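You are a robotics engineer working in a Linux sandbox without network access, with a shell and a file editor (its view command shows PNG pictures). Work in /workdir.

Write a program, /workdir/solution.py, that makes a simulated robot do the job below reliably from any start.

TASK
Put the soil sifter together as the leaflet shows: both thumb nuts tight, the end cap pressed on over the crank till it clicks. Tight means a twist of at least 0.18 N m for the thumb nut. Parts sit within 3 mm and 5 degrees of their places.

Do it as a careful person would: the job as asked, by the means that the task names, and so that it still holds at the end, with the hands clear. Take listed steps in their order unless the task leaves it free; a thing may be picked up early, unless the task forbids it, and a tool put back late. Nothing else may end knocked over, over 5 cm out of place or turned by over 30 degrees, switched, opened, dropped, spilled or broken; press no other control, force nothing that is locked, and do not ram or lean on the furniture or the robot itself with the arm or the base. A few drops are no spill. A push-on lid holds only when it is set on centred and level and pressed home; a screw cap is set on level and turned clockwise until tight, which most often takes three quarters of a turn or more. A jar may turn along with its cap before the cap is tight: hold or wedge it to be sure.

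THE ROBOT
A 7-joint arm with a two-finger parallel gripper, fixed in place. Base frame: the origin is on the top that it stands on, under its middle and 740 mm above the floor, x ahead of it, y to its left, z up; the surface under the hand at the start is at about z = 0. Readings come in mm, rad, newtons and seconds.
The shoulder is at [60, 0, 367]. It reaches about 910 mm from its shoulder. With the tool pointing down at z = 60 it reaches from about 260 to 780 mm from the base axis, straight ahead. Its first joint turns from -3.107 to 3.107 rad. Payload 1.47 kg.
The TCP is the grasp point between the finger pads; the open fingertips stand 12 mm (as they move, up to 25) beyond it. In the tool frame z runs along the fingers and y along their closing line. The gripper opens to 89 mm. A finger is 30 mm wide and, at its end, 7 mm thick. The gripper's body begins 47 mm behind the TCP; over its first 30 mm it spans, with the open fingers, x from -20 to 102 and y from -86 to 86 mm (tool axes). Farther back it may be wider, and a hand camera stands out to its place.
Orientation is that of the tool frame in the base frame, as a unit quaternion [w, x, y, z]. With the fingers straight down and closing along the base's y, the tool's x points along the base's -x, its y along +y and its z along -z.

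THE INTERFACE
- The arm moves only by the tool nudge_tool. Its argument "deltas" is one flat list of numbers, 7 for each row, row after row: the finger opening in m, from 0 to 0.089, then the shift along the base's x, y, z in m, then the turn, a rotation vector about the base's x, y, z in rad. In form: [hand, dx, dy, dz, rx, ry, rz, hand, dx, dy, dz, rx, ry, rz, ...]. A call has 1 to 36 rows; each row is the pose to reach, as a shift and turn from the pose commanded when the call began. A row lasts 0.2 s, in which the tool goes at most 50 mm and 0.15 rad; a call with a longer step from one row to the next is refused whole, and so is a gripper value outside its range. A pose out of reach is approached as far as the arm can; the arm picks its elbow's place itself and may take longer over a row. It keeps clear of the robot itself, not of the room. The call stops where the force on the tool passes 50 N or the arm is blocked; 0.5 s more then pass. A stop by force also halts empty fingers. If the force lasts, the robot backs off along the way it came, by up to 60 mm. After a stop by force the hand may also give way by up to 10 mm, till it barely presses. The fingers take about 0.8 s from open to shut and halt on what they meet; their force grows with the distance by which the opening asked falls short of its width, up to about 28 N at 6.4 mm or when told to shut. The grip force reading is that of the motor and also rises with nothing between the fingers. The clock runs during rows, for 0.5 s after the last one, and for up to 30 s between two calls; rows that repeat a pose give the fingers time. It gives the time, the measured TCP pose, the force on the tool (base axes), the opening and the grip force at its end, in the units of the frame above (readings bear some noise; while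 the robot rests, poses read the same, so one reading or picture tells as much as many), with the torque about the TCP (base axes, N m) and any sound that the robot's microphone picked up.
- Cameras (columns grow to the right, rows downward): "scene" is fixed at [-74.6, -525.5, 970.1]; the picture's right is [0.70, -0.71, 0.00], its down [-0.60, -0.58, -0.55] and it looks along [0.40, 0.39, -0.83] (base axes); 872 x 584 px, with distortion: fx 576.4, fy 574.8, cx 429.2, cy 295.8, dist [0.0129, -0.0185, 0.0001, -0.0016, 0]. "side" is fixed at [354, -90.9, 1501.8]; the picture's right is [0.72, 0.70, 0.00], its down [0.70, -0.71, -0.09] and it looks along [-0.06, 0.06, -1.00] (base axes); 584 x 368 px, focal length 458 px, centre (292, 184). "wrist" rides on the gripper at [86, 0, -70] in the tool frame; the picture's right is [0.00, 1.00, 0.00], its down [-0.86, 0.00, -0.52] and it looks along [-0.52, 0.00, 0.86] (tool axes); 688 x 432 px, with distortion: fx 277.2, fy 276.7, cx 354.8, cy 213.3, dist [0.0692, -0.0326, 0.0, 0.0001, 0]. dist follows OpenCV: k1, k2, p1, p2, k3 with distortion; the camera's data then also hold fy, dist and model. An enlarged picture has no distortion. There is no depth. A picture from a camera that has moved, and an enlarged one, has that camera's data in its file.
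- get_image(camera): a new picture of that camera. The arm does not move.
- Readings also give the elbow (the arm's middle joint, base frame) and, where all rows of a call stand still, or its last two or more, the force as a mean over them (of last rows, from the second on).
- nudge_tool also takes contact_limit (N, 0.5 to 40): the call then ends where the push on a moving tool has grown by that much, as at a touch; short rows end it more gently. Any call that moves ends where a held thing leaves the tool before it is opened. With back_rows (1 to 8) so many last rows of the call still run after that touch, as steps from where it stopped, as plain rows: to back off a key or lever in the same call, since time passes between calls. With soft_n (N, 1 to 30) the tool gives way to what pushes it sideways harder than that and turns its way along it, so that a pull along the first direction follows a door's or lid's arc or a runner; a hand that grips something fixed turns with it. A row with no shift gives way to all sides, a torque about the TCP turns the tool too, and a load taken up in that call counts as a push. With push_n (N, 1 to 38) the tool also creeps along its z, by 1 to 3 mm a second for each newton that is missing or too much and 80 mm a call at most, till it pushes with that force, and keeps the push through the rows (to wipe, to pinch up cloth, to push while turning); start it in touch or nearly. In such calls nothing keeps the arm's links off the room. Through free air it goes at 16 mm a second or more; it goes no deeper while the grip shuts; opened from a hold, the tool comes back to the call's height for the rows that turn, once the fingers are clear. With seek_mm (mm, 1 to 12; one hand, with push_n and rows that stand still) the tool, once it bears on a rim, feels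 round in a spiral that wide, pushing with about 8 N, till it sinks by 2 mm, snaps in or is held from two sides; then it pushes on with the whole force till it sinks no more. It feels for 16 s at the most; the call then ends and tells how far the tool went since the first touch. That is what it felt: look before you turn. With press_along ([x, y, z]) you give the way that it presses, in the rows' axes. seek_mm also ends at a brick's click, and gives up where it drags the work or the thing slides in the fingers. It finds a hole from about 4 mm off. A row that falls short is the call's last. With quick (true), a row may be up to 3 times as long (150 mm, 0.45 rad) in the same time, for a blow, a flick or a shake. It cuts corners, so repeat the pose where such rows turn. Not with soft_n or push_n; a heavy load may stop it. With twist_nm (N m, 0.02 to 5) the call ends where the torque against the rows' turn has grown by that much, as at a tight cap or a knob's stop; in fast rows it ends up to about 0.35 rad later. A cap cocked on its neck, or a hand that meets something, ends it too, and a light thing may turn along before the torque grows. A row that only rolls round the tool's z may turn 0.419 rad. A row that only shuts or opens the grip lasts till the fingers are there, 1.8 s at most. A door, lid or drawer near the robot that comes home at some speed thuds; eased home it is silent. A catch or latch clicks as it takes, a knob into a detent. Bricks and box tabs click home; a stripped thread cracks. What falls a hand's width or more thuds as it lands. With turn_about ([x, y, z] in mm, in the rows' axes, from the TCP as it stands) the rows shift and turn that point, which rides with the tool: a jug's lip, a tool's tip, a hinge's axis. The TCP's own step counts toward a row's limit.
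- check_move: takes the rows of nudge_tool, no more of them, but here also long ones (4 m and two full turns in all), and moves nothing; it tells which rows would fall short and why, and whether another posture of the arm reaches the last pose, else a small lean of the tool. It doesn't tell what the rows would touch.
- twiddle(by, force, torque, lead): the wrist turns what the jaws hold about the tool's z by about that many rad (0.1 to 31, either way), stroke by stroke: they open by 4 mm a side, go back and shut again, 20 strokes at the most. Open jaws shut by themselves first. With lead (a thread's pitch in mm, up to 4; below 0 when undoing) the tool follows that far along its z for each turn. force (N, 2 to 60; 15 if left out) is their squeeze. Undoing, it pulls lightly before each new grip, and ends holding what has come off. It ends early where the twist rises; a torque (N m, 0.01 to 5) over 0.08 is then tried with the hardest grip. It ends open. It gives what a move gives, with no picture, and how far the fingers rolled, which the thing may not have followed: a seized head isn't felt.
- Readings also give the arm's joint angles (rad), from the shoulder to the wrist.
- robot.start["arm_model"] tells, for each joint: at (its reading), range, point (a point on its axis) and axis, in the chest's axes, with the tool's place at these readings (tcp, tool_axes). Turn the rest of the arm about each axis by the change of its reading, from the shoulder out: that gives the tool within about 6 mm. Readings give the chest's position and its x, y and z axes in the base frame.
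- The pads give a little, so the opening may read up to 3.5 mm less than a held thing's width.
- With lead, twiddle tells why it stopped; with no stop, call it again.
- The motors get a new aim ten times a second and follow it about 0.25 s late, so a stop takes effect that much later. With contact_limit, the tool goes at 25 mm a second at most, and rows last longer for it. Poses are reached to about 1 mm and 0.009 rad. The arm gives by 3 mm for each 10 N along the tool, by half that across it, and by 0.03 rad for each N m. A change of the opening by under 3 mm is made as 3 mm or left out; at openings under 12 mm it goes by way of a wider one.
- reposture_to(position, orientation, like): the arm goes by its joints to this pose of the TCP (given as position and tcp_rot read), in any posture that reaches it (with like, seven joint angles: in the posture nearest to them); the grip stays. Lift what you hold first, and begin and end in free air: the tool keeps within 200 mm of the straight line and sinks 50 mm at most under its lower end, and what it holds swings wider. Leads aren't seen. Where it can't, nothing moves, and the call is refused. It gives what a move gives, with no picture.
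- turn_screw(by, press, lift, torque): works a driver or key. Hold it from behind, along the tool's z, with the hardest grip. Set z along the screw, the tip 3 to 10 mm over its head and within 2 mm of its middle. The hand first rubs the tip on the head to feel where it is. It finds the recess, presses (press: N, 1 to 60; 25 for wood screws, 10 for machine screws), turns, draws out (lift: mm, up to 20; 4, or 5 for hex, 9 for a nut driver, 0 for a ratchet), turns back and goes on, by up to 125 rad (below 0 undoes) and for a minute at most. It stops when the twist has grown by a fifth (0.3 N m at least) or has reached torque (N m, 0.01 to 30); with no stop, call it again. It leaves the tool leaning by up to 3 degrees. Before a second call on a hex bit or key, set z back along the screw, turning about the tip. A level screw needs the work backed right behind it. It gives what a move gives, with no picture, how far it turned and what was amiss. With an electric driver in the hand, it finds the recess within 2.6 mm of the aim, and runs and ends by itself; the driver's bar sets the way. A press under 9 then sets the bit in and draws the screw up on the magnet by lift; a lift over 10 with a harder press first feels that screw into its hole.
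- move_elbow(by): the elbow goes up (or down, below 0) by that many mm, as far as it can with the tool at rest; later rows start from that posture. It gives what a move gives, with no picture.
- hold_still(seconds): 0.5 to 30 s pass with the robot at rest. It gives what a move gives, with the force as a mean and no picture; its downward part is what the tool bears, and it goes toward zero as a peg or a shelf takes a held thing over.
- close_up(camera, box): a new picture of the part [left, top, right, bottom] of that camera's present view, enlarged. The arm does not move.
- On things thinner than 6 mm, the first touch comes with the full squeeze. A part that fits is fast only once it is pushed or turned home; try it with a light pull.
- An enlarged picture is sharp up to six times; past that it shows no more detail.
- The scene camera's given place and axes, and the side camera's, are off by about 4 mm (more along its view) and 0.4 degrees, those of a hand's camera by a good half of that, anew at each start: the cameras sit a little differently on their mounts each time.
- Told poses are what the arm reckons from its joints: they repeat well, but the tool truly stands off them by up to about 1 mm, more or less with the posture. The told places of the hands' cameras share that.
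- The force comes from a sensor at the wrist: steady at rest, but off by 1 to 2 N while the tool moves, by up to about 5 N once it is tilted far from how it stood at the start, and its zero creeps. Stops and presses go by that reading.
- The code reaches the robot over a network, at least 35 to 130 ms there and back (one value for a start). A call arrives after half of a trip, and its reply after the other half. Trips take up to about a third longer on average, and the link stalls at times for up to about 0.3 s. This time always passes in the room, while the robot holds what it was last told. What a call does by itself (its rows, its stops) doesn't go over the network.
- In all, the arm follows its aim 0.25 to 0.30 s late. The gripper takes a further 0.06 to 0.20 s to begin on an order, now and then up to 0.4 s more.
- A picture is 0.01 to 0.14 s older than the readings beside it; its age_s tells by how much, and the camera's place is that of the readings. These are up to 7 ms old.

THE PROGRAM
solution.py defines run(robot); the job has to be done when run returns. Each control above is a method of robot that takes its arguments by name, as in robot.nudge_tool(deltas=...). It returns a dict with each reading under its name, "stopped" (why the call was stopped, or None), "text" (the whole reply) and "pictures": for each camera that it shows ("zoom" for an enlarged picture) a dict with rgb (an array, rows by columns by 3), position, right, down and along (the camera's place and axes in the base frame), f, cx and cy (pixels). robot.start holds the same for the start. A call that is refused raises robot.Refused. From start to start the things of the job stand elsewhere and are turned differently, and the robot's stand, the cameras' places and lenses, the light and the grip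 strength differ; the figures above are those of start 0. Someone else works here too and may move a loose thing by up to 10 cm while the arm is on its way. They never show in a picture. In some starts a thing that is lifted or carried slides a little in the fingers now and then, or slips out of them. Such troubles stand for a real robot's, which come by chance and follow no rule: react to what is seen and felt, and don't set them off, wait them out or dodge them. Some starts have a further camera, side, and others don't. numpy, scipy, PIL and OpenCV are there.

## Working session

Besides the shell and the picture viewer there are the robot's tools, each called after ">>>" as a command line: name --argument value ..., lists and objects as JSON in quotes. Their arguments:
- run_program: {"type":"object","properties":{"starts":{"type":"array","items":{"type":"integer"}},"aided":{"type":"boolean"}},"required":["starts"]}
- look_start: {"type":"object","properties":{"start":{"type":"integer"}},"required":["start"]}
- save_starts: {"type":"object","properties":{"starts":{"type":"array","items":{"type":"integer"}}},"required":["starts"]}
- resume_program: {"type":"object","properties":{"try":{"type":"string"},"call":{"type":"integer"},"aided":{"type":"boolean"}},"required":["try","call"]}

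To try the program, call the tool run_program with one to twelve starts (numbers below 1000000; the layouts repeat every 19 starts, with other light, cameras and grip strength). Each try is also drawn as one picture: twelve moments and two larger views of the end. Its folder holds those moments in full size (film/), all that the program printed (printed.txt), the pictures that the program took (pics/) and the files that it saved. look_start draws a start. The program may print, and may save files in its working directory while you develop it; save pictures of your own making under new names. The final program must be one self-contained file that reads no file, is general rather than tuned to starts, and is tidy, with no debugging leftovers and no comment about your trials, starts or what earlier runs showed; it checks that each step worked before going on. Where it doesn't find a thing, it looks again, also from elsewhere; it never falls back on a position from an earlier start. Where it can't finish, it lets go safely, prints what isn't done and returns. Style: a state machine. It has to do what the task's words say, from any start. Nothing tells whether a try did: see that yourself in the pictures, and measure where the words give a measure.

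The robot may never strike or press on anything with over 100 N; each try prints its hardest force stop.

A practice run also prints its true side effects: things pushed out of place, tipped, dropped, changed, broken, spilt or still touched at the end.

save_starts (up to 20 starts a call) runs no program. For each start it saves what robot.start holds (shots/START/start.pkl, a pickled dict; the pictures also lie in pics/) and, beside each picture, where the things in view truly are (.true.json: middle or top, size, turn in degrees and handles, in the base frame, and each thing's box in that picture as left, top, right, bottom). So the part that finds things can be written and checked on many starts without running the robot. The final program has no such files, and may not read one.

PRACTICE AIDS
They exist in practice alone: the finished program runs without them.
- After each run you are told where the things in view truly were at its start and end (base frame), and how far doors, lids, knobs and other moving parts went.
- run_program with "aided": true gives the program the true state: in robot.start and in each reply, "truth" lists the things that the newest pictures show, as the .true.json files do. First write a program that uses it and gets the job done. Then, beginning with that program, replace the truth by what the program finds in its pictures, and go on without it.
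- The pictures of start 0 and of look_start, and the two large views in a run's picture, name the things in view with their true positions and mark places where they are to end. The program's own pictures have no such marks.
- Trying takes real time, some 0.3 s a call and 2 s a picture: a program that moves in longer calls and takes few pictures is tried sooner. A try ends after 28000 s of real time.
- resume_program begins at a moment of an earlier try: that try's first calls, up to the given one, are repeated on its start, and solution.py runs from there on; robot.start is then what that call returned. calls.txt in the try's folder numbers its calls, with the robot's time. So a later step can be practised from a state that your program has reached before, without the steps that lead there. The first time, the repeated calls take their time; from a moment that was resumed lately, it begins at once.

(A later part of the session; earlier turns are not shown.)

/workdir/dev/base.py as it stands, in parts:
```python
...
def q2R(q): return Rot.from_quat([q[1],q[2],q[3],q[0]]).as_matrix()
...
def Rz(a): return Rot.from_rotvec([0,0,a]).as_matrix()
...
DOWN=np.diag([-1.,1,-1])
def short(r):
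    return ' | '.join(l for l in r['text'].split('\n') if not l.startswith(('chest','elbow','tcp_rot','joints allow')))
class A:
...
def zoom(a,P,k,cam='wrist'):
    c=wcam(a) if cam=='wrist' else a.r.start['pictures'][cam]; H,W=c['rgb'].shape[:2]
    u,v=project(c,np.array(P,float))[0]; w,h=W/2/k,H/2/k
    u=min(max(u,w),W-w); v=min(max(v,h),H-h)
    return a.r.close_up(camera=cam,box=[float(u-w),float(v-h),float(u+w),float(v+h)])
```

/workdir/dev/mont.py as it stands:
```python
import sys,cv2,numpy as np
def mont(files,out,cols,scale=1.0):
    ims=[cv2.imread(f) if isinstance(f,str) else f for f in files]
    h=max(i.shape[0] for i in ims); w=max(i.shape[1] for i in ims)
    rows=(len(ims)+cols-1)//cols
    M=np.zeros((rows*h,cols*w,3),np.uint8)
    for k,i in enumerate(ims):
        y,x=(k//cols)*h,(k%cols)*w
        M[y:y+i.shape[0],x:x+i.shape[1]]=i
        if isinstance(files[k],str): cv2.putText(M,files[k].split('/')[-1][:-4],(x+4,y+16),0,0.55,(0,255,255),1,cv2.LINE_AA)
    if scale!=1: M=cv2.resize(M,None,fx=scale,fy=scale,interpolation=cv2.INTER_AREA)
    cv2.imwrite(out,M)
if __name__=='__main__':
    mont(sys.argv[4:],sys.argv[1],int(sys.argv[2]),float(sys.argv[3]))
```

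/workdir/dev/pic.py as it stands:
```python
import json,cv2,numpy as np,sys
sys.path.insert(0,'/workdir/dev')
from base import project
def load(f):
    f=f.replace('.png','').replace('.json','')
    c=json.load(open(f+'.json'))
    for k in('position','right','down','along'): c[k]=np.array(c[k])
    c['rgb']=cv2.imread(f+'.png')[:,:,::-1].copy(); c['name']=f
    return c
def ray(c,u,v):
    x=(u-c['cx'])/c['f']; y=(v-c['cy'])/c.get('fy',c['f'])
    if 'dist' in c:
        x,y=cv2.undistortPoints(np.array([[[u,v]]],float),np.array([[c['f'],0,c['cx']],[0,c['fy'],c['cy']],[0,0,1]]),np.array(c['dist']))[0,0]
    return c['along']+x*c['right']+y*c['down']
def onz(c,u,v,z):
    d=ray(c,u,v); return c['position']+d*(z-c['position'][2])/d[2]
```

```bash
cd /workdir; head -12 runs/004_start7/printed.txt | cut -c1-900; f=($(ls runs/004_start7/pics/*zoom.png)); python3 dev/mont.py /tmp/a.png 3 0.75 ${f[0]} ${f[1]} ${f[5]} ${f[6]} ${f[7]} ${f[9]} ${f[11]} $(ls runs/004_start7/pics/*wrist.png | sed -n '3,4p')
```

```text
t: 3.7 | position: [400.1, -60.5, 259.9] | ft_force: [0.9, 1.0, 0.9] | mean force: [0.83, 0.87, 0.86] | wrist_torque: [-0.22, 0.1, 0.08] | opening: 88.8 | grasp_force: 0.0 | joint angles: [1.107, 0.616, -1.77, 2.323, 0.948, 1.646, 1.955]
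t: 6.1 | position: [400.1, -60.5, 259.8] | ft_force: [0.7, 0.8, 0.9] | mean force: [0.83, 0.89, 0.85] | wrist_torque: [-0.2, 0.07, 0.07] | opening: 29.6 | grasp_force: 0.1 | joint angles: [1.107, 0.616, -1.77, 2.323, 0.948, 1.646, 1.955]
t: 8.2 | position: [399.9, -60.4, 260.1] | ft_force: [0.6, 0.9, 0.9] | mean force: [0.75, 0.72, 0.85] | wrist_torque: [-0.22, 0.06, 0.06] | opening: 0.0 | grasp_force: 22.2 | joint angles: [1.108, 0.616, -1.772, 2.323, 0.948, 1.648, 1.955]
t: 13.6 | position: [400.4, -59.9, 260.1] | ft_force: [0.7, 0.9, 0.5] | mean force: [0.7, 0.77, 0.72] | wrist_torque: [-0.18, 0.07, 0.05] | opening: 88.8 | grasp_force: 0.0 | joint angles: [0.684, 1.787, -2.058, 2.231, 1.438, 2.705, 3.065]
t: 16.1 | position: [400.4, -59.9, 260.0] | ft_force: [0.5, 0.9, 0.8] | mean force: [0.7, 0.81, 0.71] | wrist_torque: [-0.2, 0.06, 0.05] | opening: 30.4 | grasp_force: 0.1 | joint angles: [0.684, 1.789, -2.058, 2.231, 1.438, 2.705, 3.065]
t: 18.1 | position: [400.4, -59.9, 260.0] | ft_force: [0.5, 0.8, 0.6] | mean force: [0.68, 0.83, 0.7] | wrist_torque: [-0.18, 0.05, 0.04] | opening: 0.0 | grasp_force: 22.7 | joint angles: [0.684, 1.789, -2.058, 2.231, 1.438, 2.705, 3.065]
SHORT [ 400. -280.  260.] t: 20.1 | position: [399.4, -237.8, 260.2] | ft_force: [-0.3, 0.1, 0.2] | wrist_torque: [-0.03, -0.02, 0.0] | opening: 88.8 | grasp_force: 0.0 | joint angles: [0.408, 1.92, -2.183, 2.136, 1.555, 2.386, 3.061] | out of reach, approached as far as the arm can: row 5 (row 5: joint 7 at its end (1 is at the shoulder); short by 6.0 mm and 0.017 rad)
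{'stopped': None, 'text': "would fall short: row 1, 2, 3 (row 1: the arm would meet the robot's body; short by 65.0 mm and 0.0 rad; no clear posture reaches the last pose from here)", 'would fall short': "row 1, 2, 3 (row 1: the arm would meet the robot's body; short by 65.0 mm and 0.0 rad; no clear posture reaches the last pose from here)", 'pictures': {}}
SHORT [ 480. -480.  200.] t: 21.1 | position: [400.3, -241.1, 258.5] | ft_force: [-0.1, 0.2, 0.3] | wrist_torque: [-0.05, -0.02, 0.0] | opening: 88.8 | grasp_force: 0.0 | joint angles: [0.414, 1.901, -2.164, 2.131, 1.552, 2.363, 3.063] | out of reach, approached as far as the arm can: row 1 (row 1: joint 7 at its end (1 is at the shoulder); short by 33.0 mm and 0.017 rad)
SHORT [ 540. -480.   60.] t: 21.9 | position: [401.4, -243.1, 256.7] | ft_force: [0.0, 0.0, 0.2] | wrist_torque: [-0.02, -0.01, 0.01] | opening: 88.8 | grasp_force: 0.2 | joint angles: [0.386, 1.939, -2.189, 2.126, 1.585, 2.398, 3.058] | out of reach, approached as far as the arm can: row 1 (row 1: joint 7 at its end (1 is at the shoulder); short by 36.0 mm and 0.0 rad)
SHORT [ 540. -480.   40.] t: 22.8 | position: [403.5, -249.6, 250.9] | ft_force: [0.0, 0.6, 0.4] | wrist_torque: [-0.12, 0.01, 0.01] | opening: 88.8 | grasp_force: 0.1 | joint angles: [0.408, 1.892, -2.135, 2.114, 1.569, 2.335, 3.061] | out of reach, approached as far as the arm can: row 1 (row 1: joint 7 at its end (1 is at the shoulder); short by 30.0 mm and 0.0 rad)
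STOP stopped in row 4: the force on the tool changed by as much as was asked; the commanded pose now lies on the row's line, as far along as the tool got
```

View /tmp/a.png

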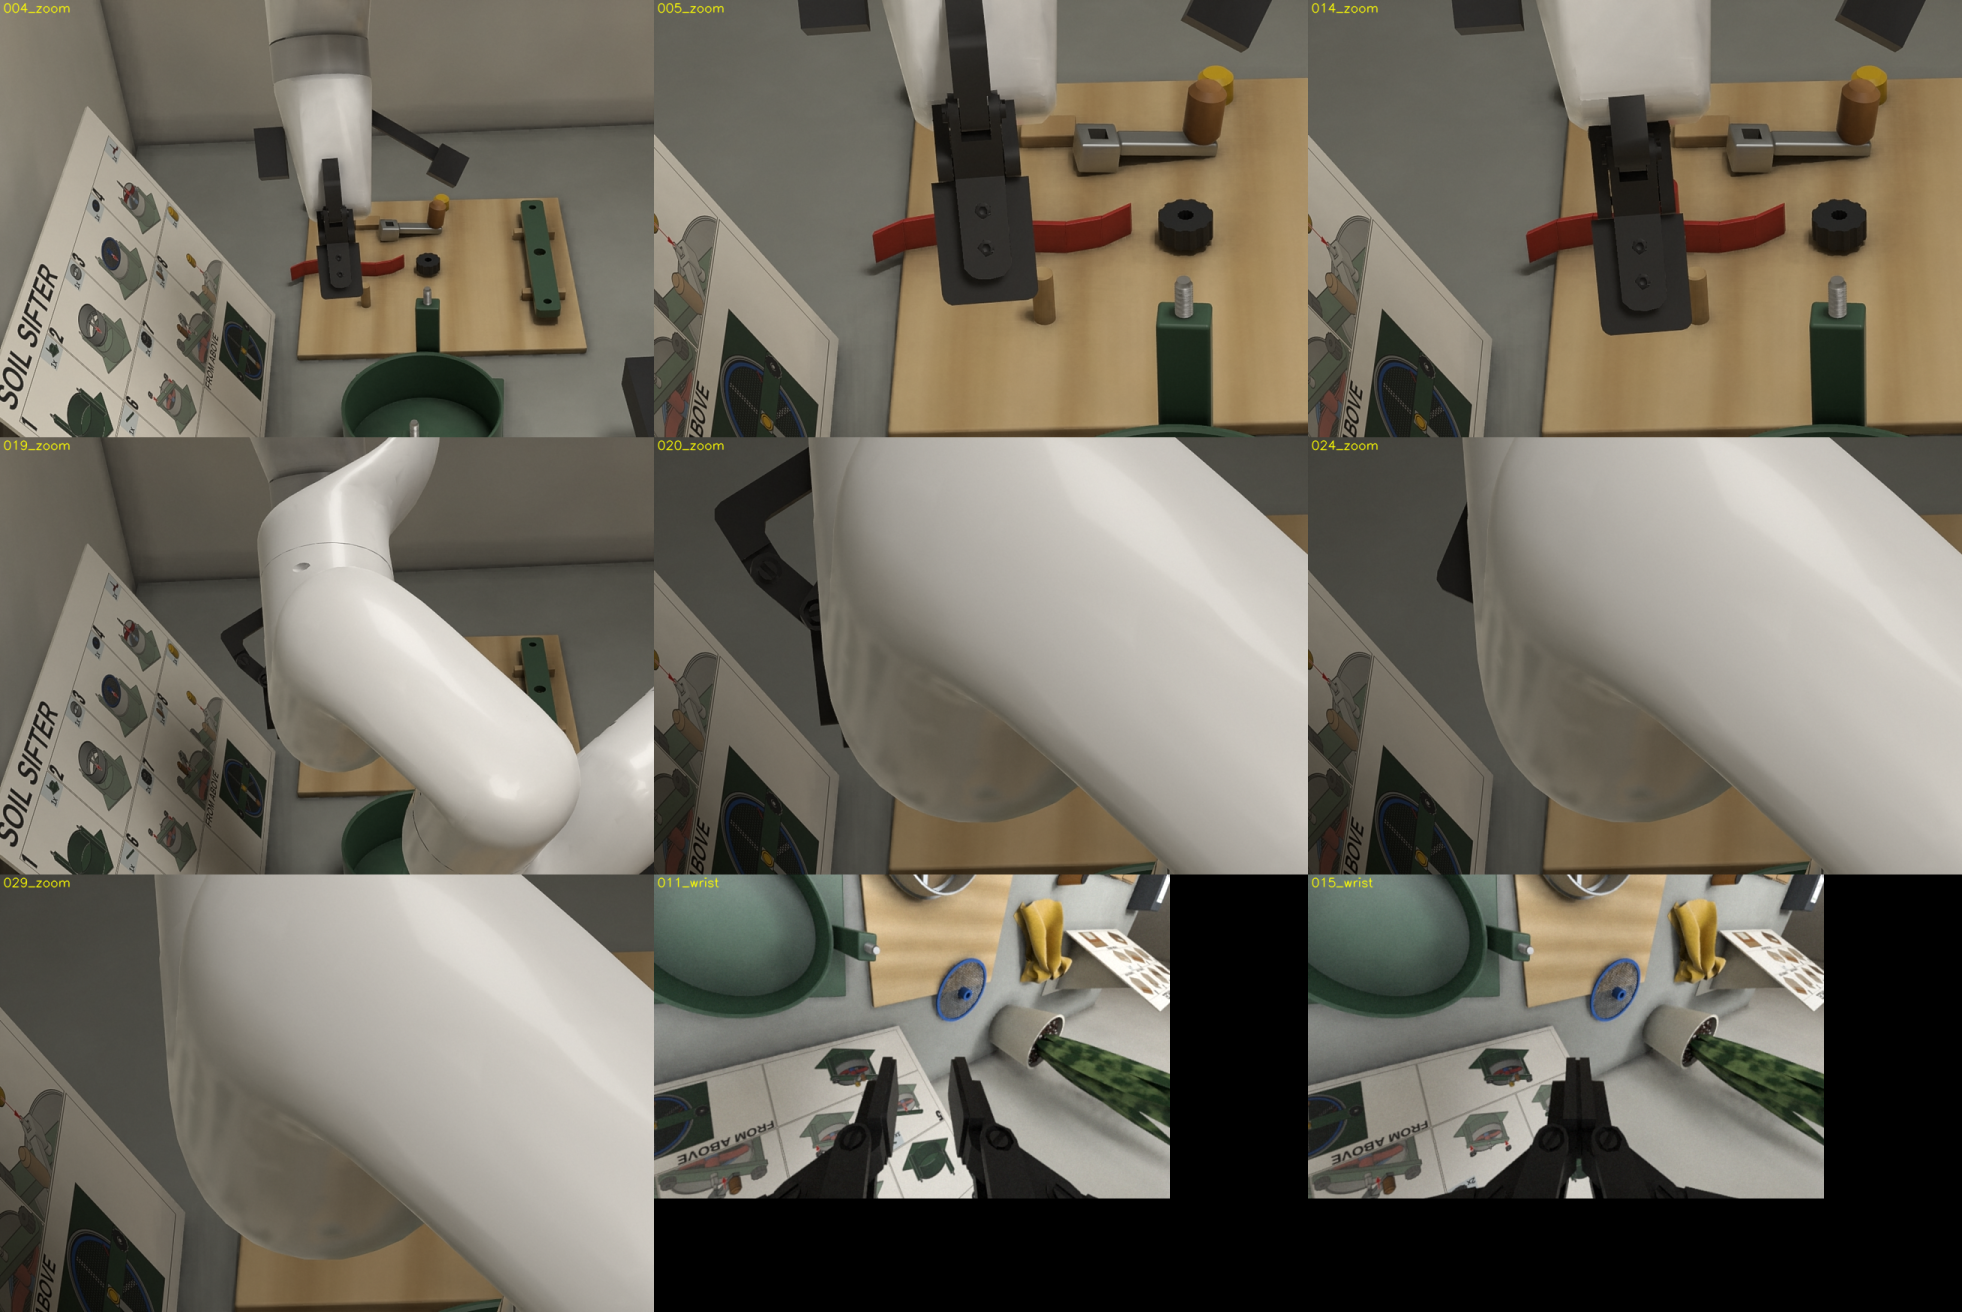

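```bash
cd /workdir; cat >> dev/base.py <<'EOF'
def rotv(v):
    return cv2.Rodrigues(np.asarray(v,float))[0]
def logR(R):
    return Rot.from_matrix(R).as_rotvec()
class Kin:
    def __init__(s,start):
        m=start['arm_model']; o=np.array(start['chest position'])
        s.q0=np.array(m['at']); s.lim=np.array(m['range']); s.pt=np.array(m['point'])+o
        s.ax=np.array(m['axis']); s.ax/=np.linalg.norm(s.ax,axis=1)[:,None]
        s.p0=np.array(m['tcp'])+o; s.R0=q2R(start['tcp_rot'])
    def fk(s,q):
        R=np.eye(3); t=np.zeros(3); P=np.zeros((7,3)); X=np.zeros((7,3))
        for i in range(7):
            P[i]=R@s.pt[i]+t; X[i]=R@s.ax[i]
            R=R@rotv(s.ax[i]*(q[i]-s.q0[i])); t=P[i]-R@s.pt[i]
        return R@s.p0+t,R@s.R0,P,X
    def ik(s,p,R,q,free=(0,1,3,4,5,6)):
        q=np.array(q,float); free=list(free)
        for it in range(40):
            p1,R1,P,X=s.fk(q); e=np.r_[(p-p1)/300,logR(R@R1.T)]
            if e@e<1e-8: return q
            J=np.vstack([np.cross(X,p1-P).T/300,X.T])[:,free]
            dq=J.T@np.linalg.solve(J@J.T+1e-4*np.eye(6),e)
            q[free]+=dq*min(1,0.5/np.abs(dq).max())
        return None
    def nominal(s,p,R):
        q=s.ik(np.array(p,float),R,[math.atan2(p[1],p[0]-60),0,0,2.0,0,1.1,0])
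        if q is None: return None
        q[6]=(q[6]+math.pi)%(2*math.pi)-math.pi
        return q
EOF
python3 - <<'EOF'
import sys,pickle; sys.path.insert(0,'dev')
from base import *
np.set_printoptions(precision=2,suppress=True,linewidth=200)
s=pickle.load(open('shots/0/start.pkl','rb')); k=Kin(s)
p,R,P,X=k.fk(np.zeros(7)); print(p,R,P,X,sep='\n')
print(k.fk([-0.143, 1.602, -1.374, 1.119, 1.534, 1.518, 3.065])[0])
print(k.fk([1.107, 0.616, -1.77, 2.323, 0.948, 1.646, 1.955])[0])
for x in (220,260,300,400,600,750):
  for z in (30,140,300):
    t=time.time(); q=k.nominal([x,0,z],Rz(np.pi)@DOWN); print(x,z,q,round(time.time()-t,4), None if q is None else k.fk(q)[2][3])
for i in range(8):
    s=pickle.load(open(f'shots/{i}/start.pkl','rb')); print(s['joint angles'])
from pic import *
c=load('shots/4/pics/000_scene')
for uv in [(495,265),(648,267),(688,450),(497,441),(544,328),(657,420)]: print(onz(c,*uv,100))
c=load('shots/0/pics/000_scene')
for uv in [(353,368),(222,481),(125,343),(265,355)]: print(onz(c,*uv,100))
c=load('shots/2/pics/000_scene')
for uv in [(499,971-584),(700,1079-584),(620,905-584)]: print(onz(c,*uv,100))
EOF
```

```text
[ -41.05   -0.06 1249.28]
[[-1. -0. -0.]
 [ 0. -1. -0.]
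 [-0. -0.  1.]]
[[  60.     -0.2   367.  ]
 [  60.     -0.2   367.  ]
 [  60.04   -0.18  660.03]
 [ 112.5    -0.22  660.04]
 [  35.     -0.23 1002.57]
 [  35.     -0.23 1002.57]
 [ -41.01   -0.13 1099.48]]
[[ 0.  0.  1.]
 [ 0.  1.  0.]
 [-0.  0.  1.]
 [ 0.  1.  0.]
 [-0. -0.  1.]
 [ 0.  1.  0.]
 [-0.  0.  1.]]
[ 536.85 -427.91   32.44]
[400.37 -61.06 260.06]
220 30 [ 0.    0.38  0.    3.2  -0.   -0.43  0.  ] 0.0022 [216.25  -0.22 620.41]
220 140 [ 0.   -0.97  0.    3.33  0.    0.78  0.  ] 0.0014 [-151.42   -0.27  576.6 ]
220 300 [ 0.   -1.27  0.    2.94  0.    1.47  0.  ] 0.0016 [-204.51   -0.28  503.62]
260 30 [-0.    0.33  0.    3.09 -0.   -0.28  0.  ] 0.002 [204.43  -0.23 627.32]
260 140 [ 0.   -0.59  0.    3.19  0.    0.54 -0.  ] 0.0041 [-59.69  -0.25 639.59]
260 300 [ 0.   -1.04  0.    2.87  0.    1.31  0.  ] 0.0041 [-166.93   -0.27  559.7 ]
300 30 [-0.    0.33  0.    2.98 -0.   -0.17  0.  ] 0.0014 [204.35  -0.25 627.37]
300 140 [ 0.   -0.37  0.    3.05  0.    0.46 -0.  ] 0.0019 [  2.29  -0.24 659.06]
300 300 [ 0.   -0.84  0.    2.79  0.    1.19  0.  ] 0.0013 [-122.79   -0.26  601.98]
400 30 [ 0.    0.41  0.    2.67  0.    0.06 -0.  ] 0.0014 [226.17  -0.07 614.01]
400 140 [ 0.   -0.03  0.    2.72  0.    0.45 -0.  ] 0.001 [105.03  -0.21 661.28]
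400 300 [ 0.   -0.41  0.    2.52  0.    1.03 -0.  ] 0.0008 [ -9.59  -0.23 656.46]
600 30 [ 0.    0.75  0.    1.92  0.    0.48 -0.  ] 0.0012 [298.15  -0.18 545.65]
600 140 [ 0.    0.49  0.    1.95  0.    0.7  -0.  ] 0.0008 [245.11  -0.19 600.16]
600 300 [ 0.    0.26  0.    1.8   0.    1.09 -0.  ] 0.0008 [184.72  -0.21 637.32]
750 30 [ 0.    1.22  0.    0.99  0.    0.93 -0.  ] 0.0015 [353.07  -0.19 419.31]
750 140 [ 0.    1.    0.    1.06  0.    1.08 -0.  ] 0.0012 [335.44  -0.2  479.98]
750 300 [ 0.    0.93  0.    0.74  0.    1.48 -0.  ] 0.0014 [325.81  -0.2  501.06]
[-0.808, -0.321, 0.4, 2.227, 0.131, 1.215, 2.669]
[-1.518, -0.23, 0.075, 2.215, 0.019, 1.155, 1.688]
[1.592, -0.572, -1.19, 2.288, -0.581, 1.157, -2.419]
[1.607, -0.609, -1.168, 2.26, -0.597, 1.215, -2.393]
[-0.873, -0.286, 0.094, 2.409, 0.03, 1.019, 2.34]
[-0.988, -0.251, 0.475, 2.187, 0.124, 1.183, 2.569]
[-1.019, -0.335, 0.07, 2.55, 0.03, 0.925, 2.171]
[1.466, 1.056, -1.927, 2.234, 0.956, 1.506, 2.297]
[ 131.61 -117.84  100.  ]
[-145.58 -127.85  100.  ]
[-142.19  215.9   100.  ]
[134.22 217.   100.  ]
[ 51.92  14.94 100.  ]
[-106.01  171.29  100.  ]
[ 145.52 -132.18  100.  ]
[-114.37 -133.37  100.  ]
[-95.04 182.39 100.  ]
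[ 57.84  -7.35 100.  ]
[139.31 212.07 100.  ]
[-127.51  210.39  100.  ]
[ 61.42  10.63 100.  ]
```

```bash
cd /workdir; cat >> dev/base.py <<'EOF'
SH=np.array([60,0,367.]); UP=np.array([52.5,0,293.]); FO=np.array([-77.5,0,342.5]); HA=np.array([-76,0,246.8]); R00=np.diag([-1.,-1,1])
LO=np.array([-3.054,-2.024,-3.054,-0.052,-3.054,-1.658,-3.054]); HI=np.array([3.054,2.059,3.054,3.159,3.054,3.106,3.054])
def bz(a):
    c,s=np.cos(a),np.sin(a); M=np.zeros(np.shape(a)+(3,3)); M[...,0,0]=c;M[...,1,1]=c;M[...,0,1]=-s;M[...,1,0]=s;M[...,2,2]=1; return M
def by(a):
    c,s=np.cos(a),np.sin(a); M=np.zeros(np.shape(a)+(3,3)); M[...,0,0]=c;M[...,2,2]=c;M[...,0,2]=s;M[...,2,0]=-s;M[...,1,1]=1; return M
def wrap(a): return (a+np.pi)%(2*np.pi)-np.pi
def fk(q):
    q=np.asarray(q,float)
    R3=bz(q[...,0])@by(q[...,1])@bz(q[...,2]); R4=R3@by(q[...,3]); R6=R4@bz(q[...,4])@by(q[...,5])
    E=SH+R3@UP; W=E+R4@FO
    return W+R6@HA,R6@bz(q[...,6])@R00,E,W
def postures(p,R,margin=0.1,n=160):
    q7=np.linspace(-3.05,3.05,n); R6=R@R00@bz(-q7); d=p-R6@HA-SH
    c=((d*d).sum(1)-UP@UP-FO@FO)/2/np.linalg.norm(UP)/np.linalg.norm(FO)
    ok=np.abs(c)<1; q7,R6,d,c=q7[ok],R6[ok],d[ok],c[ok]; out=[]
    off=math.atan2(UP[0],UP[2])-math.atan2(FO[0],FO[2])
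    q4=np.arccos(c)+off; d4=by(-q4)@UP+FO; d6=np.einsum('nji,nj->ni',R6,d); s5=-d6[:,1]/d4[:,0]
    ok=np.abs(s5)<1; q7,R6,q4,d4,d6,s5=q7[ok],R6[ok],q4[ok],d4[ok],d6[ok],s5[ok]
    for q5 in (np.arcsin(s5),wrap(np.pi-np.arcsin(s5))):
        q6=wrap(np.arctan2(d4[:,0]*np.cos(q5),d4[:,2])-np.arctan2(d6[:,0],d6[:,2]))
        R3=R6@by(-q6)@bz(-q5)@by(-q4)
        for sg in(1,-1):
            out.append(np.stack([np.arctan2(sg*R3[:,1,2],sg*R3[:,0,2]),sg*np.arccos(np.clip(R3[:,2,2],-1,1)),np.arctan2(sg*R3[:,2,1],-sg*R3[:,2,0]),q4,q5,q6,q7],1))
    Q=np.concatenate(out)
    return Q[((Q>LO+margin)&(Q<HI-margin)).all(1)]
def best(p,R):
    Q=postures(np.array(p,float),R)
    if not len(Q): return None
    E=fk(Q)[2]; cost=-E[:,2]/100+0.15*Q[:,2]**2+0.2*Q[:,4]**2+(np.maximum(0,0.5-np.minimum(Q-LO,HI-Q))**2).sum(1)*8
    return Q[np.argmin(cost)]
EOF
python3 - <<'EOF'
import sys,pickle; sys.path.insert(0,'dev')
from base import *
np.set_printoptions(precision=2,suppress=True,linewidth=200)
for x in (200,235,260,300,400,600,750):
  for z in (50,140,300):
    t=time.time(); q=best([x,0,z],Rz(np.pi)@DOWN); 
    if q is None: print(x,z); continue
    p,R,E,W=fk(q); print(x,z,q,round(time.time()-t,4),p,E,W)
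EOF
cat > dev/ex4.py <<'EOF'
def run(robot):
    np.set_printoptions(precision=2,suppress=True,linewidth=200)
    a=A(robot); log=[]
    def repo(p,R):
        q=best(p,R); t=a.last['t']; q0=np.array(a.last['joint angles']); r=a.repo(p,R,q)
        if r: print('repo',np.array(p),q,'dq',np.abs(q-q0).max().round(2),'dt',round(r['t']-t,1),short(r))
    def go(p=None,R=None,**kw):
        t=a.last['t']; r=a.go(p,R,**kw); print('go',a.p,np.array(r['joint angles']),round(r['t']-t,1))
    c=robot.start['pictures']['scene']['position']
    p=np.array([400,-60,220.]); v=p+[0,0,60]-c; v/=np.linalg.norm(v)
    z=np.array([0,0,-1.]); z-=v*(z@v); z/=np.linalg.norm(z)
    R1=np.stack([np.cross(v,z),v,z],1)
    if R1[0,0]<0: R1=R1@Rz(math.pi)
    for ang in (0,1.5708,):
        R=R1@Rz(ang); repo(p+[0,0,40],R)
        for g in (89,30):
            r=a.go(g=g,hold=2)
            log.append((a.p,a.R,r['opening']))
            zoom(a,a.p-a.R[:,2]*130,1.8,'scene'); zoom(a,a.p-a.R[:,2]*20,4.5,'scene')
    pickle.dump(log,open('log.pkl','wb'))
    D=Rz(math.pi)@DOWN
    repo([400,-280,280],Rz(-0.8)@D)
    go([480,-480,200]);go([540,-500,60])
    for g in (89,70,50,30,20,12,0):
        a.go([540,-500,33],g=g,hold=2); o=a.last['opening']
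        r=a.go([540,-500,0],step=1.5,contact_limit=3); r2=robot.hold_still(seconds=0.5); print(g,o,r['position'],r['ft_force'],r2['position'],r2['mean force'])
    a.go([540,-500,100],g=89); go([400,-300,280]); go([300,0,280],D); go([235,0,280]); go([235,0,180]); go([300,0,280]); go([400,100,280])
    repo([235,0,280],D); go([235,0,180]); go([235,0,280])
    repo([300,0,280],D)
    for yaw in (0,1.57,2.5):
      for z in (50,140):
        for x in (260,235,215):
            d=(np.array([x,0,z])-a.p)/1000
            print(yaw,x,z,robot.check_move(deltas=[0.03,0,0,0,0,0,yaw,0.03,d[0],0,0,0,0,yaw,0.03,*map(float,d),0,0,yaw])['text'])
EOF
cat dev/base.py dev/ex4.py > solution.py
```

```text
200 50 [ 0.45  0.23 -0.08  2.93  2.43  0.03 -2.05] 0.0012 [200.  -0.  50.] [167.17  46.98 640.7 ] [235.21  67.35 296.8 ]
200 140 [ 1.15 -0.35 -0.87  2.93  2.57 -0.51 -2.32] 0.0007 [200.  -0. 140.] [ 68.12 -80.   653.6 ] [251.82  55.59 386.8 ]
200 300 [ 1.1  -0.85 -0.56  2.71  2.7  -1.24 -2.28] 0.0007 [200.  -0. 300.] [  -1.72 -183.21  593.34] [249.65  57.54 546.8 ]
235 50 [-0.31  0.25 -0.06  2.89 -2.12 -0.02  1.75] 0.0006 [235.   0.  50.] [175.   -40.63 638.53] [248.22 -74.84 296.8 ]
235 140 [ 1.45 -0.32 -1.2   2.82  2.52 -0.53 -2.32] 0.0006 [235.   0. 140.] [ 99.25 -79.47 651.16] [286.82  55.59 386.8 ]
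235 300 [-0.02 -1.18  0.02  2.92  0.02  1.41 -0.02] 0.0007 [235.  -0. 300.] [-191.49    6.84  526.09] [159.01   1.46 546.8 ]
260 50 [ 0.15  0.25  0.21  2.88  1.8  -0.05 -1.44] 0.0006 [260.  -0.  50.] [179.88  29.64 637.84] [249.99  75.34 296.8 ]
260 140 [ 1.68 -0.39 -1.41  2.76  2.39 -0.58 -2.21] 0.0005 [260.  -0. 140.] [122.43 -97.74 641.14] [305.09  61.18 386.8 ]
260 300 [-0.02 -1.04  0.02  2.87  0.02  1.31 -0.02] 0.0007 [260.  -0. 300.] [-166.87    6.74  559.58] [184.01   1.46 546.8 ]
300 50 [ 0.39  0.24 -0.09  2.89  1.21  0.02 -0.9 ] 0.0006 [300.   0.  50.] [174.28  42.12 638.61] [252.85  59.61 296.8 ]
300 140 [-0.03 -0.37  0.04  3.05  0.03  0.46 -0.02] 0.0006 [300.  -0. 140.] [  2.13   3.42 658.97] [224.01   1.46 386.8 ]
300 300 [-0.03 -0.84  0.03  2.79  0.02  1.19 -0.02] 0.0006 [300.  -0. 300.] [-122.76    6.54  601.86] [224.01   1.46 546.8 ]
400 50 [ 0.02  0.33 -0.01  2.69  0.03  0.12 -0.02] 0.0006 [400.  -0.  50.] [204.76   1.75 627.09] [324.01   1.46 296.8 ]
400 140 [ 0.42 -0.03 -0.42  2.72 -0.03  0.45  0.02] 0.0006 [400.  -0. 140.] [104.94  -3.61 661.23] [324.01  -1.46 386.8 ]
400 300 [-0.05 -0.41  0.05  2.52  0.02  1.03 -0.02] 0.0006 [400.   0. 300.] [ -9.59   6.11 656.35] [324.01   1.46 546.8 ]
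600 50 [ 0.02  0.7  -0.02  1.93  0.03  0.51 -0.02] 0.0005 [600.  -0.  50.] [288.72   3.8  557.46] [524.01   1.46 296.8 ]
600 140 [ 0.04  0.49 -0.04  1.95  0.03  0.7  -0.02] 0.0005 [600.  -0. 140.] [245.07   4.63 600.09] [524.01   1.46 386.8 ]
600 300 [ 0.09  0.26 -0.1   1.8   0.03  1.09 -0.02] 0.0005 [600.  -0. 300.] [184.72   5.82 637.21] [524.01   1.46 546.8 ]
750 50 [ 0.02  1.17 -0.04  1.02  0.04  0.95 -0.02] 0.0004 [750.  -0.  50.] [350.27   4.25 432.8 ] [674.01   1.46 296.8 ]
750 140 [ 0.03  1.   -0.05  1.06  0.04  1.08 -0.02] 0.0004 [750.  -0. 140.] [335.42   4.61 479.83] [674.01   1.46 386.8 ]
750 300 [ 0.03  0.93 -0.07  0.73  0.06  1.48 -0.02] 0.0004 [750.  -0. 300.] [325.89   3.77 500.76] [674.01   1.46 546.8 ]
```

>>> run_program --starts '[7]' --aided true

```text
start 7: the program ran to its end; ended at 81 s after 67 calls; force stops 0; side effects: none; picture: runs/005_start7/film.png
truly, at the start (base frame, mm): sifter stand middle [335.0, -116.0, 68.0], turned 83.0 degrees; sifter drum middle [222.0, 111.0, 35.0], turned -89.0 degrees; blue mesh middle [460.0, 230.0, 18.0], turned -118.0 degrees; red paddle middle [406.0, -412.0, 52.0], turned -16.0 degrees; green bridge middle [179.0, -407.0, 26.0], turned -92.0 degrees; crank middle [324.0, -487.0, 30.0], turned -173.0 degrees; thumb nut middle [311.0, -410.0, 17.0], turned 176.0 degrees; thumb nut middle [443.0, -567.0, 17.0], turned -4.0 degrees; yellow end cap middle [285.0, -542.0, 17.0], turned -34.0 degrees; sifter leaflet middle [593.0, -139.0, 133.0], turned -91.0 degrees; left sifter parts board middle [293.0, 173.0, 5.0], turned -89.0 degrees
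truly, at the end (base frame, mm): sifter stand middle [335.0, -116.0, 68.0], turned 83.0 degrees; sifter drum middle [222.0, 111.0, 35.0], turned -89.0 degrees; blue mesh middle [460.0, 230.0, 18.0], turned -118.0 degrees; red paddle middle [406.0, -412.0, 52.0], turned -16.0 degrees; green bridge middle [179.0, -407.0, 26.0], turned -92.0 degrees; crank middle [324.0, -487.0, 30.0], turned -173.0 degrees; thumb nut middle [311.0, -410.0, 17.0], turned 176.0 degrees; thumb nut middle [443.0, -567.0, 17.0], turned -4.0 degrees; yellow end cap middle [285.0, -542.0, 17.0], turned -34.0 degrees; left sifter parts board middle [293.0, 173.0, 5.0], turned -89.0 degrees; sifter leaflet middle [593.0, -139.0, 133.0], turned -91.0 degrees
row 3 (row 3: the arm can't take that pose from this posture; short by 20.0 mm and 0.0 rad; another posture of the arm reaches the last pose)
0 260 140 every row is in reach
0 235 140 every row is in reach
0 215 140 every row is in reach
1.57 260 50 would fall short: row 1, 2, 3 (row 1: joint 6, 7 at its end (1 is at the shoulder); short by 1.0 mm and 0.07 rad; another posture of the arm reaches the last pose)
1.57 235 50 would fall short: row 1, 2 (row 1: joint 6, 7 at its end (1 is at the shoulder); short by 1.0 mm and 0.07 rad; another posture of the arm reaches the last pose)
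1.57 215 50 would fall short: row 1, 2, 3 (row 1: joint 6, 7 at its end (1 is at the shoulder); short by 1.0 mm and 0.07 rad; no clear posture reaches the last pose from here; it does with the tool turned by [0.0, 0.262, 0.0] rad about the base axes)
1.57 260 140 would fall short: row 1, 2, 3 (row 1: joint 6, 7 at its end (1 is at the shoulder); short by 1.0 mm and 0.07 rad; another posture of the arm reaches the last pose)
1.57 235 140 would fall short: row 1, 2 (row 1: joint 6, 7 at its end (1 is at the shoulder); short by 1.0 mm and 0.07 rad; another posture of the arm reaches the last pose)
1.57 215 140 would fall short: row 1, 2, 3 (row 1: joint 6, 7 at its end (1 is at the shoulder); short by 1.0 mm and 0.07 rad; no clear posture reaches the last pose from here; it does with the tool turned by [0.0, 0.262, 0.0] rad about the base axes)
2.5 260 50 would fall short: row 1, 2, 3 (row 1: joint 6, 7 at its end (1 is at the shoulder); short by 1.0 mm and 1.012 rad; another posture of the arm reaches the last pose)
2.5 235 50 would fall short: row 1, 2, 3 (row 1: joint 6, 7 at its end (1 is at the shoulder); short by 1.0 mm and 1.012 rad; another posture of the arm reaches the last pose)
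2.5 215 50 would fall short: row 1, 2, 3 (row 1: joint 6, 7 at its end (1 is at the shoulder); short by 1.0 mm and 1.012 rad; another posture of the arm reaches the last pose)
2.5 260 140 would fall short: row 1, 2, 3 (row 1: joint 6, 7 at its end (1 is at the shoulder); short by 1.0 mm and 1.012 rad; another posture of the arm reaches the last pose)
2.5 235 140 would fall short: row 1, 2, 3 (row 1: joint 6, 7 at its end (1 is at the shoulder); short by 1.0 mm and 1.012 rad; another posture of the arm reaches the last pose)
2.5 215 140 would fall short: row 1, 2, 3 (row 1: joint 6, 7 at its end (1 is at the shoulder); short by 1.0 mm and 1.012 rad; another posture of the arm reaches the last pose)
```

```bash
cd /workdir; head -24 runs/005_start7/printed.txt | cut -c1-420; f=($(ls runs/005_start7/pics/*zoom.png)); python3 dev/mont.py /tmp/a.png 2 1 ${f[0]} ${f[4]} ${f[5]} ${f[7]}
```

```text
repo [400. -60. 260.] [-0.41 -0.09 -0.09  2.39  0.55  1.24 -0.82] dq 3.12 dt 4.3 t: 4.3 | position: [399.9, -60.3, 260.3] | ft_force: [0.8, 0.8, 0.6] | wrist_torque: [-0.18, 0.08, 0.06] | opening: 88.8 | grasp_force: 0.0 | joint angles: [-0.394, -0.091, -0.103, 2.389, 0.543, 1.241, -0.819]
repo [400. -60. 260.] [-0.37 -0.09 -0.13  2.39  0.54  1.24  0.75] dq 1.57 dt 2.9 t: 10.6 | position: [400.2, -60.3, 259.7] | ft_force: [0.7, 0.5, 0.7] | wrist_torque: [-0.15, 0.08, 0.05] | opening: 29.6 | grasp_force: 0.1 | joint angles: [-0.435, -0.086, -0.066, 2.386, 0.55, 1.246, 0.742]
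repo [ 400 -280  280] [-1.06 -0.04  0.37  2.23  0.02  0.95  0.1 ] dq 0.64 dt 1.9 t: 16.4 | position: [399.9, -280.9, 280.1] | ft_force: [-0.2, -0.3, -0.1] | wrist_torque: [0.02, -0.03, -0.01] | opening: 30.1 | grasp_force: 0.0 | joint angles: [-0.963, -0.038, 0.269, 2.224, 0.016, 0.96, 0.098]
go [ 480.4 -479.2  200. ] [-1.01  0.71  0.21  1.41 -0.16  1.04  0.04] 1.8
go [ 539.5 -500.2   61.3] [-0.89  1.17  0.16  1.   -0.18  0.98  0.07] 2.2
STOP stopped in row 16: the force on the tool changed by as much as was asked; the commanded pose now lies on the row's line, as far along as the tool got
89 88.8 [540.6, -499.8, 11.6] [0.2, 0.2, 0.6] [540.5, -499.9, 11.6] [-0.05, 0.15, 0.38]
STOP stopped in row 12: the force on the tool changed by as much as was asked; the commanded pose now lies on the row's line, as far along as the tool got
70 69.6 [539.9, -500.4, 17.8] [-0.3, 0.2, 0.8] [540.0, -500.5, 17.8] [-0.22, 0.1, 0.57]
STOP stopped in row 9: the force on the tool changed by as much as was asked; the commanded pose now lies on the row's line, as far along as the tool got
50 49.6 [539.9, -500.0, 21.9] [-0.1, -0.1, 0.4] [539.9, -499.9, 21.9] [-0.22, -0.01, 0.29]
STOP stopped in row 8: the force on the tool changed by as much as was asked; the commanded pose now lies on the row's line, as far along as the tool got
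30 29.6 [540.2, -500.2, 24.2] [-0.4, 0.0, 0.6] [540.3, -500.1, 24.2] [-0.29, 0.19, 0.43]
STOP stopped in row 8: the force on the tool changed by as much as was asked; the commanded pose now lies on the row's line, as far along as the tool got
20 19.5 [539.7, -500.0, 24.3] [0.0, -0.1, 0.9] [539.6, -499.9, 24.3] [-0.12, -0.04, 0.54]
STOP stopped in row 9: the force on the tool changed by as much as was asked; the commanded pose now lies on the row's line, as far along as the tool got
12 11.5 [540.4, -499.8, 24.2] [-0.2, 0.1, 0.4] [540.4, -499.8, 24.2] [-0.16, 0.05, 0.42]
STOP stopped in row 9: the force on the tool changed by as much as was asked; the commanded pose now lies on the row's line, as far along as the tool got
0 0.0 [539.9, -500.5, 23.7] [-0.1, 0.1, 0.8] [540.0, -500.5, 23.7] [-0.23, 0.21, 0.52]
go [ 399.8 -299.4  280.1] [-0.92 -0.    0.2   2.19  0.    0.95  0.08] 2.4
go [299.6  -0.  279.2] [-0.26 -0.84  0.24  2.83  0.2   1.14 -0.18] 2.7
go [236.   -0.6 279.7] [-0.22 -1.2   0.18  2.97  0.18  1.37 -0.19] 1.0
go [235.1   0.5 180.6] [ 0.79 -1.57 -1.12  3.12 -1.11  1.58  0.77] 2.4
go [299.6  -0.9 279.5] [ 1.15 -1.39 -0.89  2.75 -0.87  1.64  0.85] 2.0
```

View /tmp/a.png

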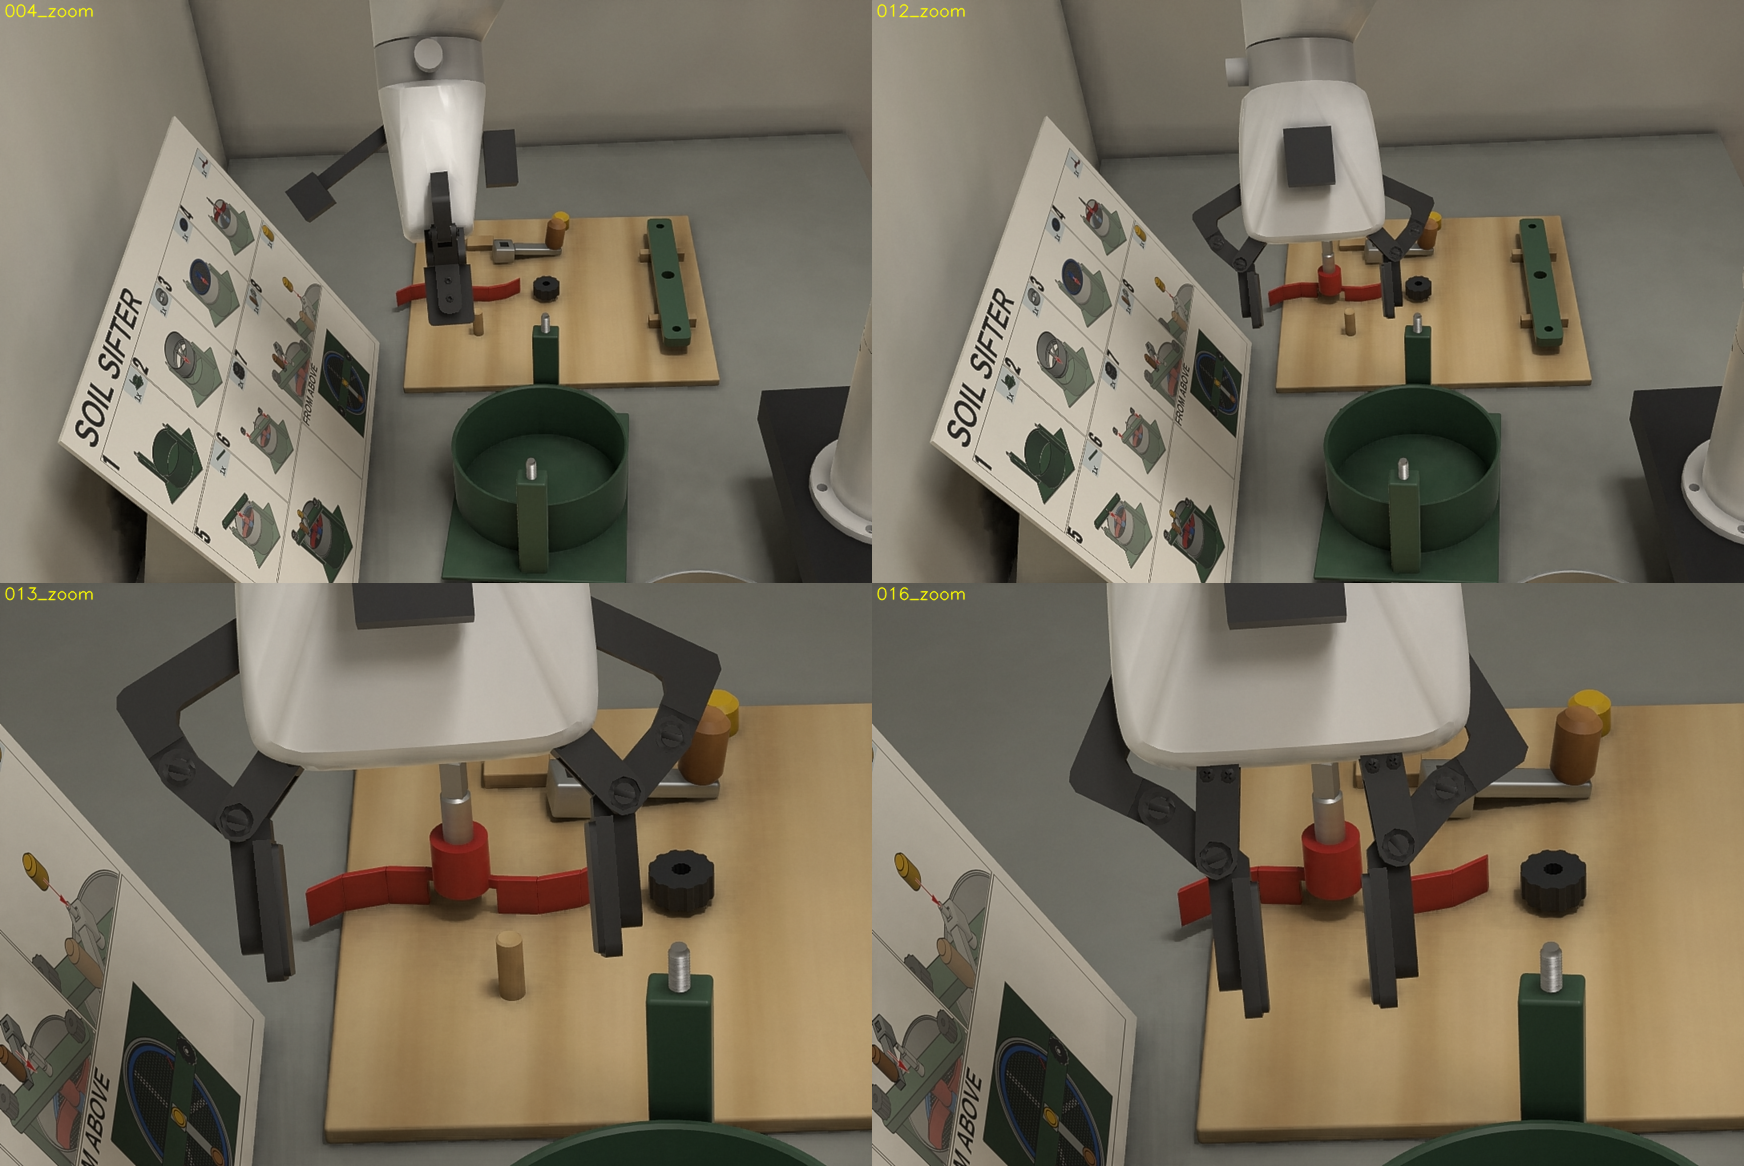

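```bash
cd /workdir; python3 - <<'EOF'
import sys,pickle; sys.path.insert(0,'dev')
from pic import *
np.set_printoptions(precision=0,suppress=True,linewidth=200)
log=pickle.load(open('runs/005_start7/log.pkl','rb'))
def tool(f,k,pts,axis,off=(0,0)):
    c=load('runs/005_start7/pics/'+f); p,R,_=log[k]
    o=R.T@(c['position']-p)
    for n,u,v in pts:
        d=R.T@ray(c,u-off[0],v-off[1]); print(n,o-d*o[axis]/d[axis],end='; ')
    print()
tool('004_zoom',0,[('tipL',430,324),('tipR',473,322),('padtopL',424,267),('bodyL',402,235),('bodyR',466,234),('btopL',380,90),('btopR',485,85),('flL',375,45),('flR',482,40),('boxBL',486,188),('boxBR',518,185),('boxTR',515,129),('camA',286,191),('camB',307,222),('camC',336,201),('camD',313,172),('rod',383,128)],1)
tool('012_zoom',2,[('bodyL',1243,235),('bodyR',1384,228),('btopL',1243,95),('btopR',1365,88),('knob',1226,72),('boxL',1285,160),('boxR',1334,160)],0,(872,0))
tool('013_zoom',2,[('tipin',295,977),('tipout',268,980),('back',243,952),('backtop',231,840),('padtop',286,842),('joint',217,822),('kn',117,703),('root',236,620),('body',300,766),('Rtipin',595,952),('Rtipout',622,955),('Rback',642,925),('Rkn',720,668)],0,(0,584))
tool('016_zoom',3,[('tipin',1269,1014),('tipout',1246,1017),('back',1221,990),('backtop',1210,880),('padtop',1260,880),('joint',1197,860),('kn',1070,783),('root',1110,680),('Rtipin',1374,1004),('Rtipout',1397,1006),('Rback',1417,976),('Rkn',1527,748)],0,(872,584))
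EOF
sed -n '25,31p' runs/005_start7/printed.txt | cut -c1-380
```

```text
tipL [16.  0.  7.]; tipR [-16.   0.   8.]; padtopL [ 16.   0. -34.]; bodyL [ 30.   0. -58.]; bodyR [-16.   0. -55.]; btopL [  36.    0. -158.]; btopR [ -38.    0. -157.]; flL [  37.    0. -188.]; flR [ -38.    0. -187.]; boxBL [-33.   0. -87.]; boxBR [-56.   0. -88.]; boxTR [ -57.    0. -126.]; camA [110.   0. -93.]; camB [ 97.   0. -71.]; camC [ 75.   0. -84.]; camD [  89.    0. -105.]; rod [  37.    0. -132.]; 
bodyL [  0. -52. -59.]; bodyR [  0.  50. -58.]; btopL [   0.  -43. -155.]; btopR [   0.   44. -156.]; knob [   0.  -54. -171.]; boxL [   0.  -18. -110.]; boxR [   0.   17. -108.]; 
tipin [  0. -44.   7.]; tipout [  0. -52.   7.]; back [  0. -58.  -2.]; backtop [  0. -58. -34.]; padtop [  0. -43. -32.]; joint [  0. -62. -39.]; kn [  0. -87. -74.]; root [  0. -51. -95.]; body [  0. -37. -54.]; Rtipin [ 0. 45.  5.]; Rtipout [ 0. 53.  7.]; Rback [ 0. 60. -2.]; Rkn [  0.  88. -74.]; 
tipin [  0. -15.  19.]; tipout [  0. -22.  20.]; back [  0. -28.  11.]; backtop [  0. -29. -21.]; padtop [  0. -14. -20.]; joint [  0. -32. -26.]; kn [  0. -66. -51.]; root [  0. -52. -79.]; Rtipin [ 0. 17. 19.]; Rtipout [ 0. 23. 20.]; Rback [ 0. 30. 11.]; Rkn [  0.  67. -52.]; 
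go [400.  100.7 280.1] [ 1.67 -1.01 -1.15  2.44 -0.9   1.39  1.03] 1.6
repo [235   0 280] [ 1.17 -0.73 -0.73  2.65  2.63 -1.13 -2.32] dq 3.53 dt 6.7 t: 76.3 | position: [234.6, -0.5, 279.7] | ft_force: [-0.2, 0.0, 0.2] | wrist_torque: [0.0, -0.02, -0.01] | opening: 88.8 | grasp_force: 0.1 | joint angles: [1.182, -0.737, -0.733, 2.656, 2.621, -1.133, -2.309]
go [235.2   0.4 180.1] [ 1.29 -0.5  -0.99  2.8   2.5  -0.74 -2.27] 1.2
go [235.4  -0.7 280.3] [ 1.2  -0.75 -0.74  2.66  2.61 -1.14 -2.29] 1.3
REFUSED it found no way there; nothing moved
0 260 50 every row is in reach
0 235 50 every row is in reach
```

```bash
cd /workdir
python3 - <<'EOF'
import sys,pickle; sys.path.insert(0,'dev')
from pic import *
np.set_printoptions(precision=0,suppress=True,linewidth=200)
c=load('shots/0/pics/000_scene'); print('y0=-12')
for uv in [(768,372),(617,582),(585,245),(522,302),(381,196)]: print(onz(c,*uv,0))
for uv in [(599,170)]: print(onz(c,*uv,265))
c=load('shots/4/pics/000_scene'); print('y0=-120')
for uv in [(277,97),(582,108),(289,380),(183,377),(678,583),(324,228)]: print(onz(c,*uv,0))
for uv in [(226,107),(143,290)]: print(onz(c,*uv,265))
c=load('runs/005_start7/pics/004_zoom'); print('y0=-139')
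for uv in [(229,160),(841,133),(379,343)]: print(onz(c,*uv,0))
for uv in [(176,117),(59,441)]: print(onz(c,*uv,265))
for uv in [(759,392)]: print(onz(c,*uv,100))
c=load('shots/3/pics/000_scene'); print('s3')
for uv in [(1278-872,1046-584),(1441-872,965-584),(1283-872,1068-584)]: print(onz(c,*uv,100))
from mont import mont
mont([f'shots/{i}/pics/000_scene.png' for i in (8,11,13,14,16,18)],'/tmp/a.png',3,0.75)
EOF
```

```text
y0=-12
[ 704. -644.    0.]
[ 212. -645.    0.]
[ 714. -223.    0.]
[ 505. -219.    0.]
[505. 195.   0.]
[ 650. -225.  265.]
y0=-120
[ 690. -750.    0.]
[-115. -746.    0.]
[489.  83.   0.]
[677.  87.   0.]
[-131.  375.    0.]
[ 488. -285.    0.]
[ 634. -330.  265.]
[637.  90. 265.]
y0=-139
[ 698. -756.    0.]
[-107. -768.    0.]
[ 492. -363.    0.]
[ 644. -361.  265.]
[655.  66. 265.]
[ 134. -140.  100.]
s3
[141. 215. 100.]
[167. -19. 100.]
[112. 221. 100.]
```

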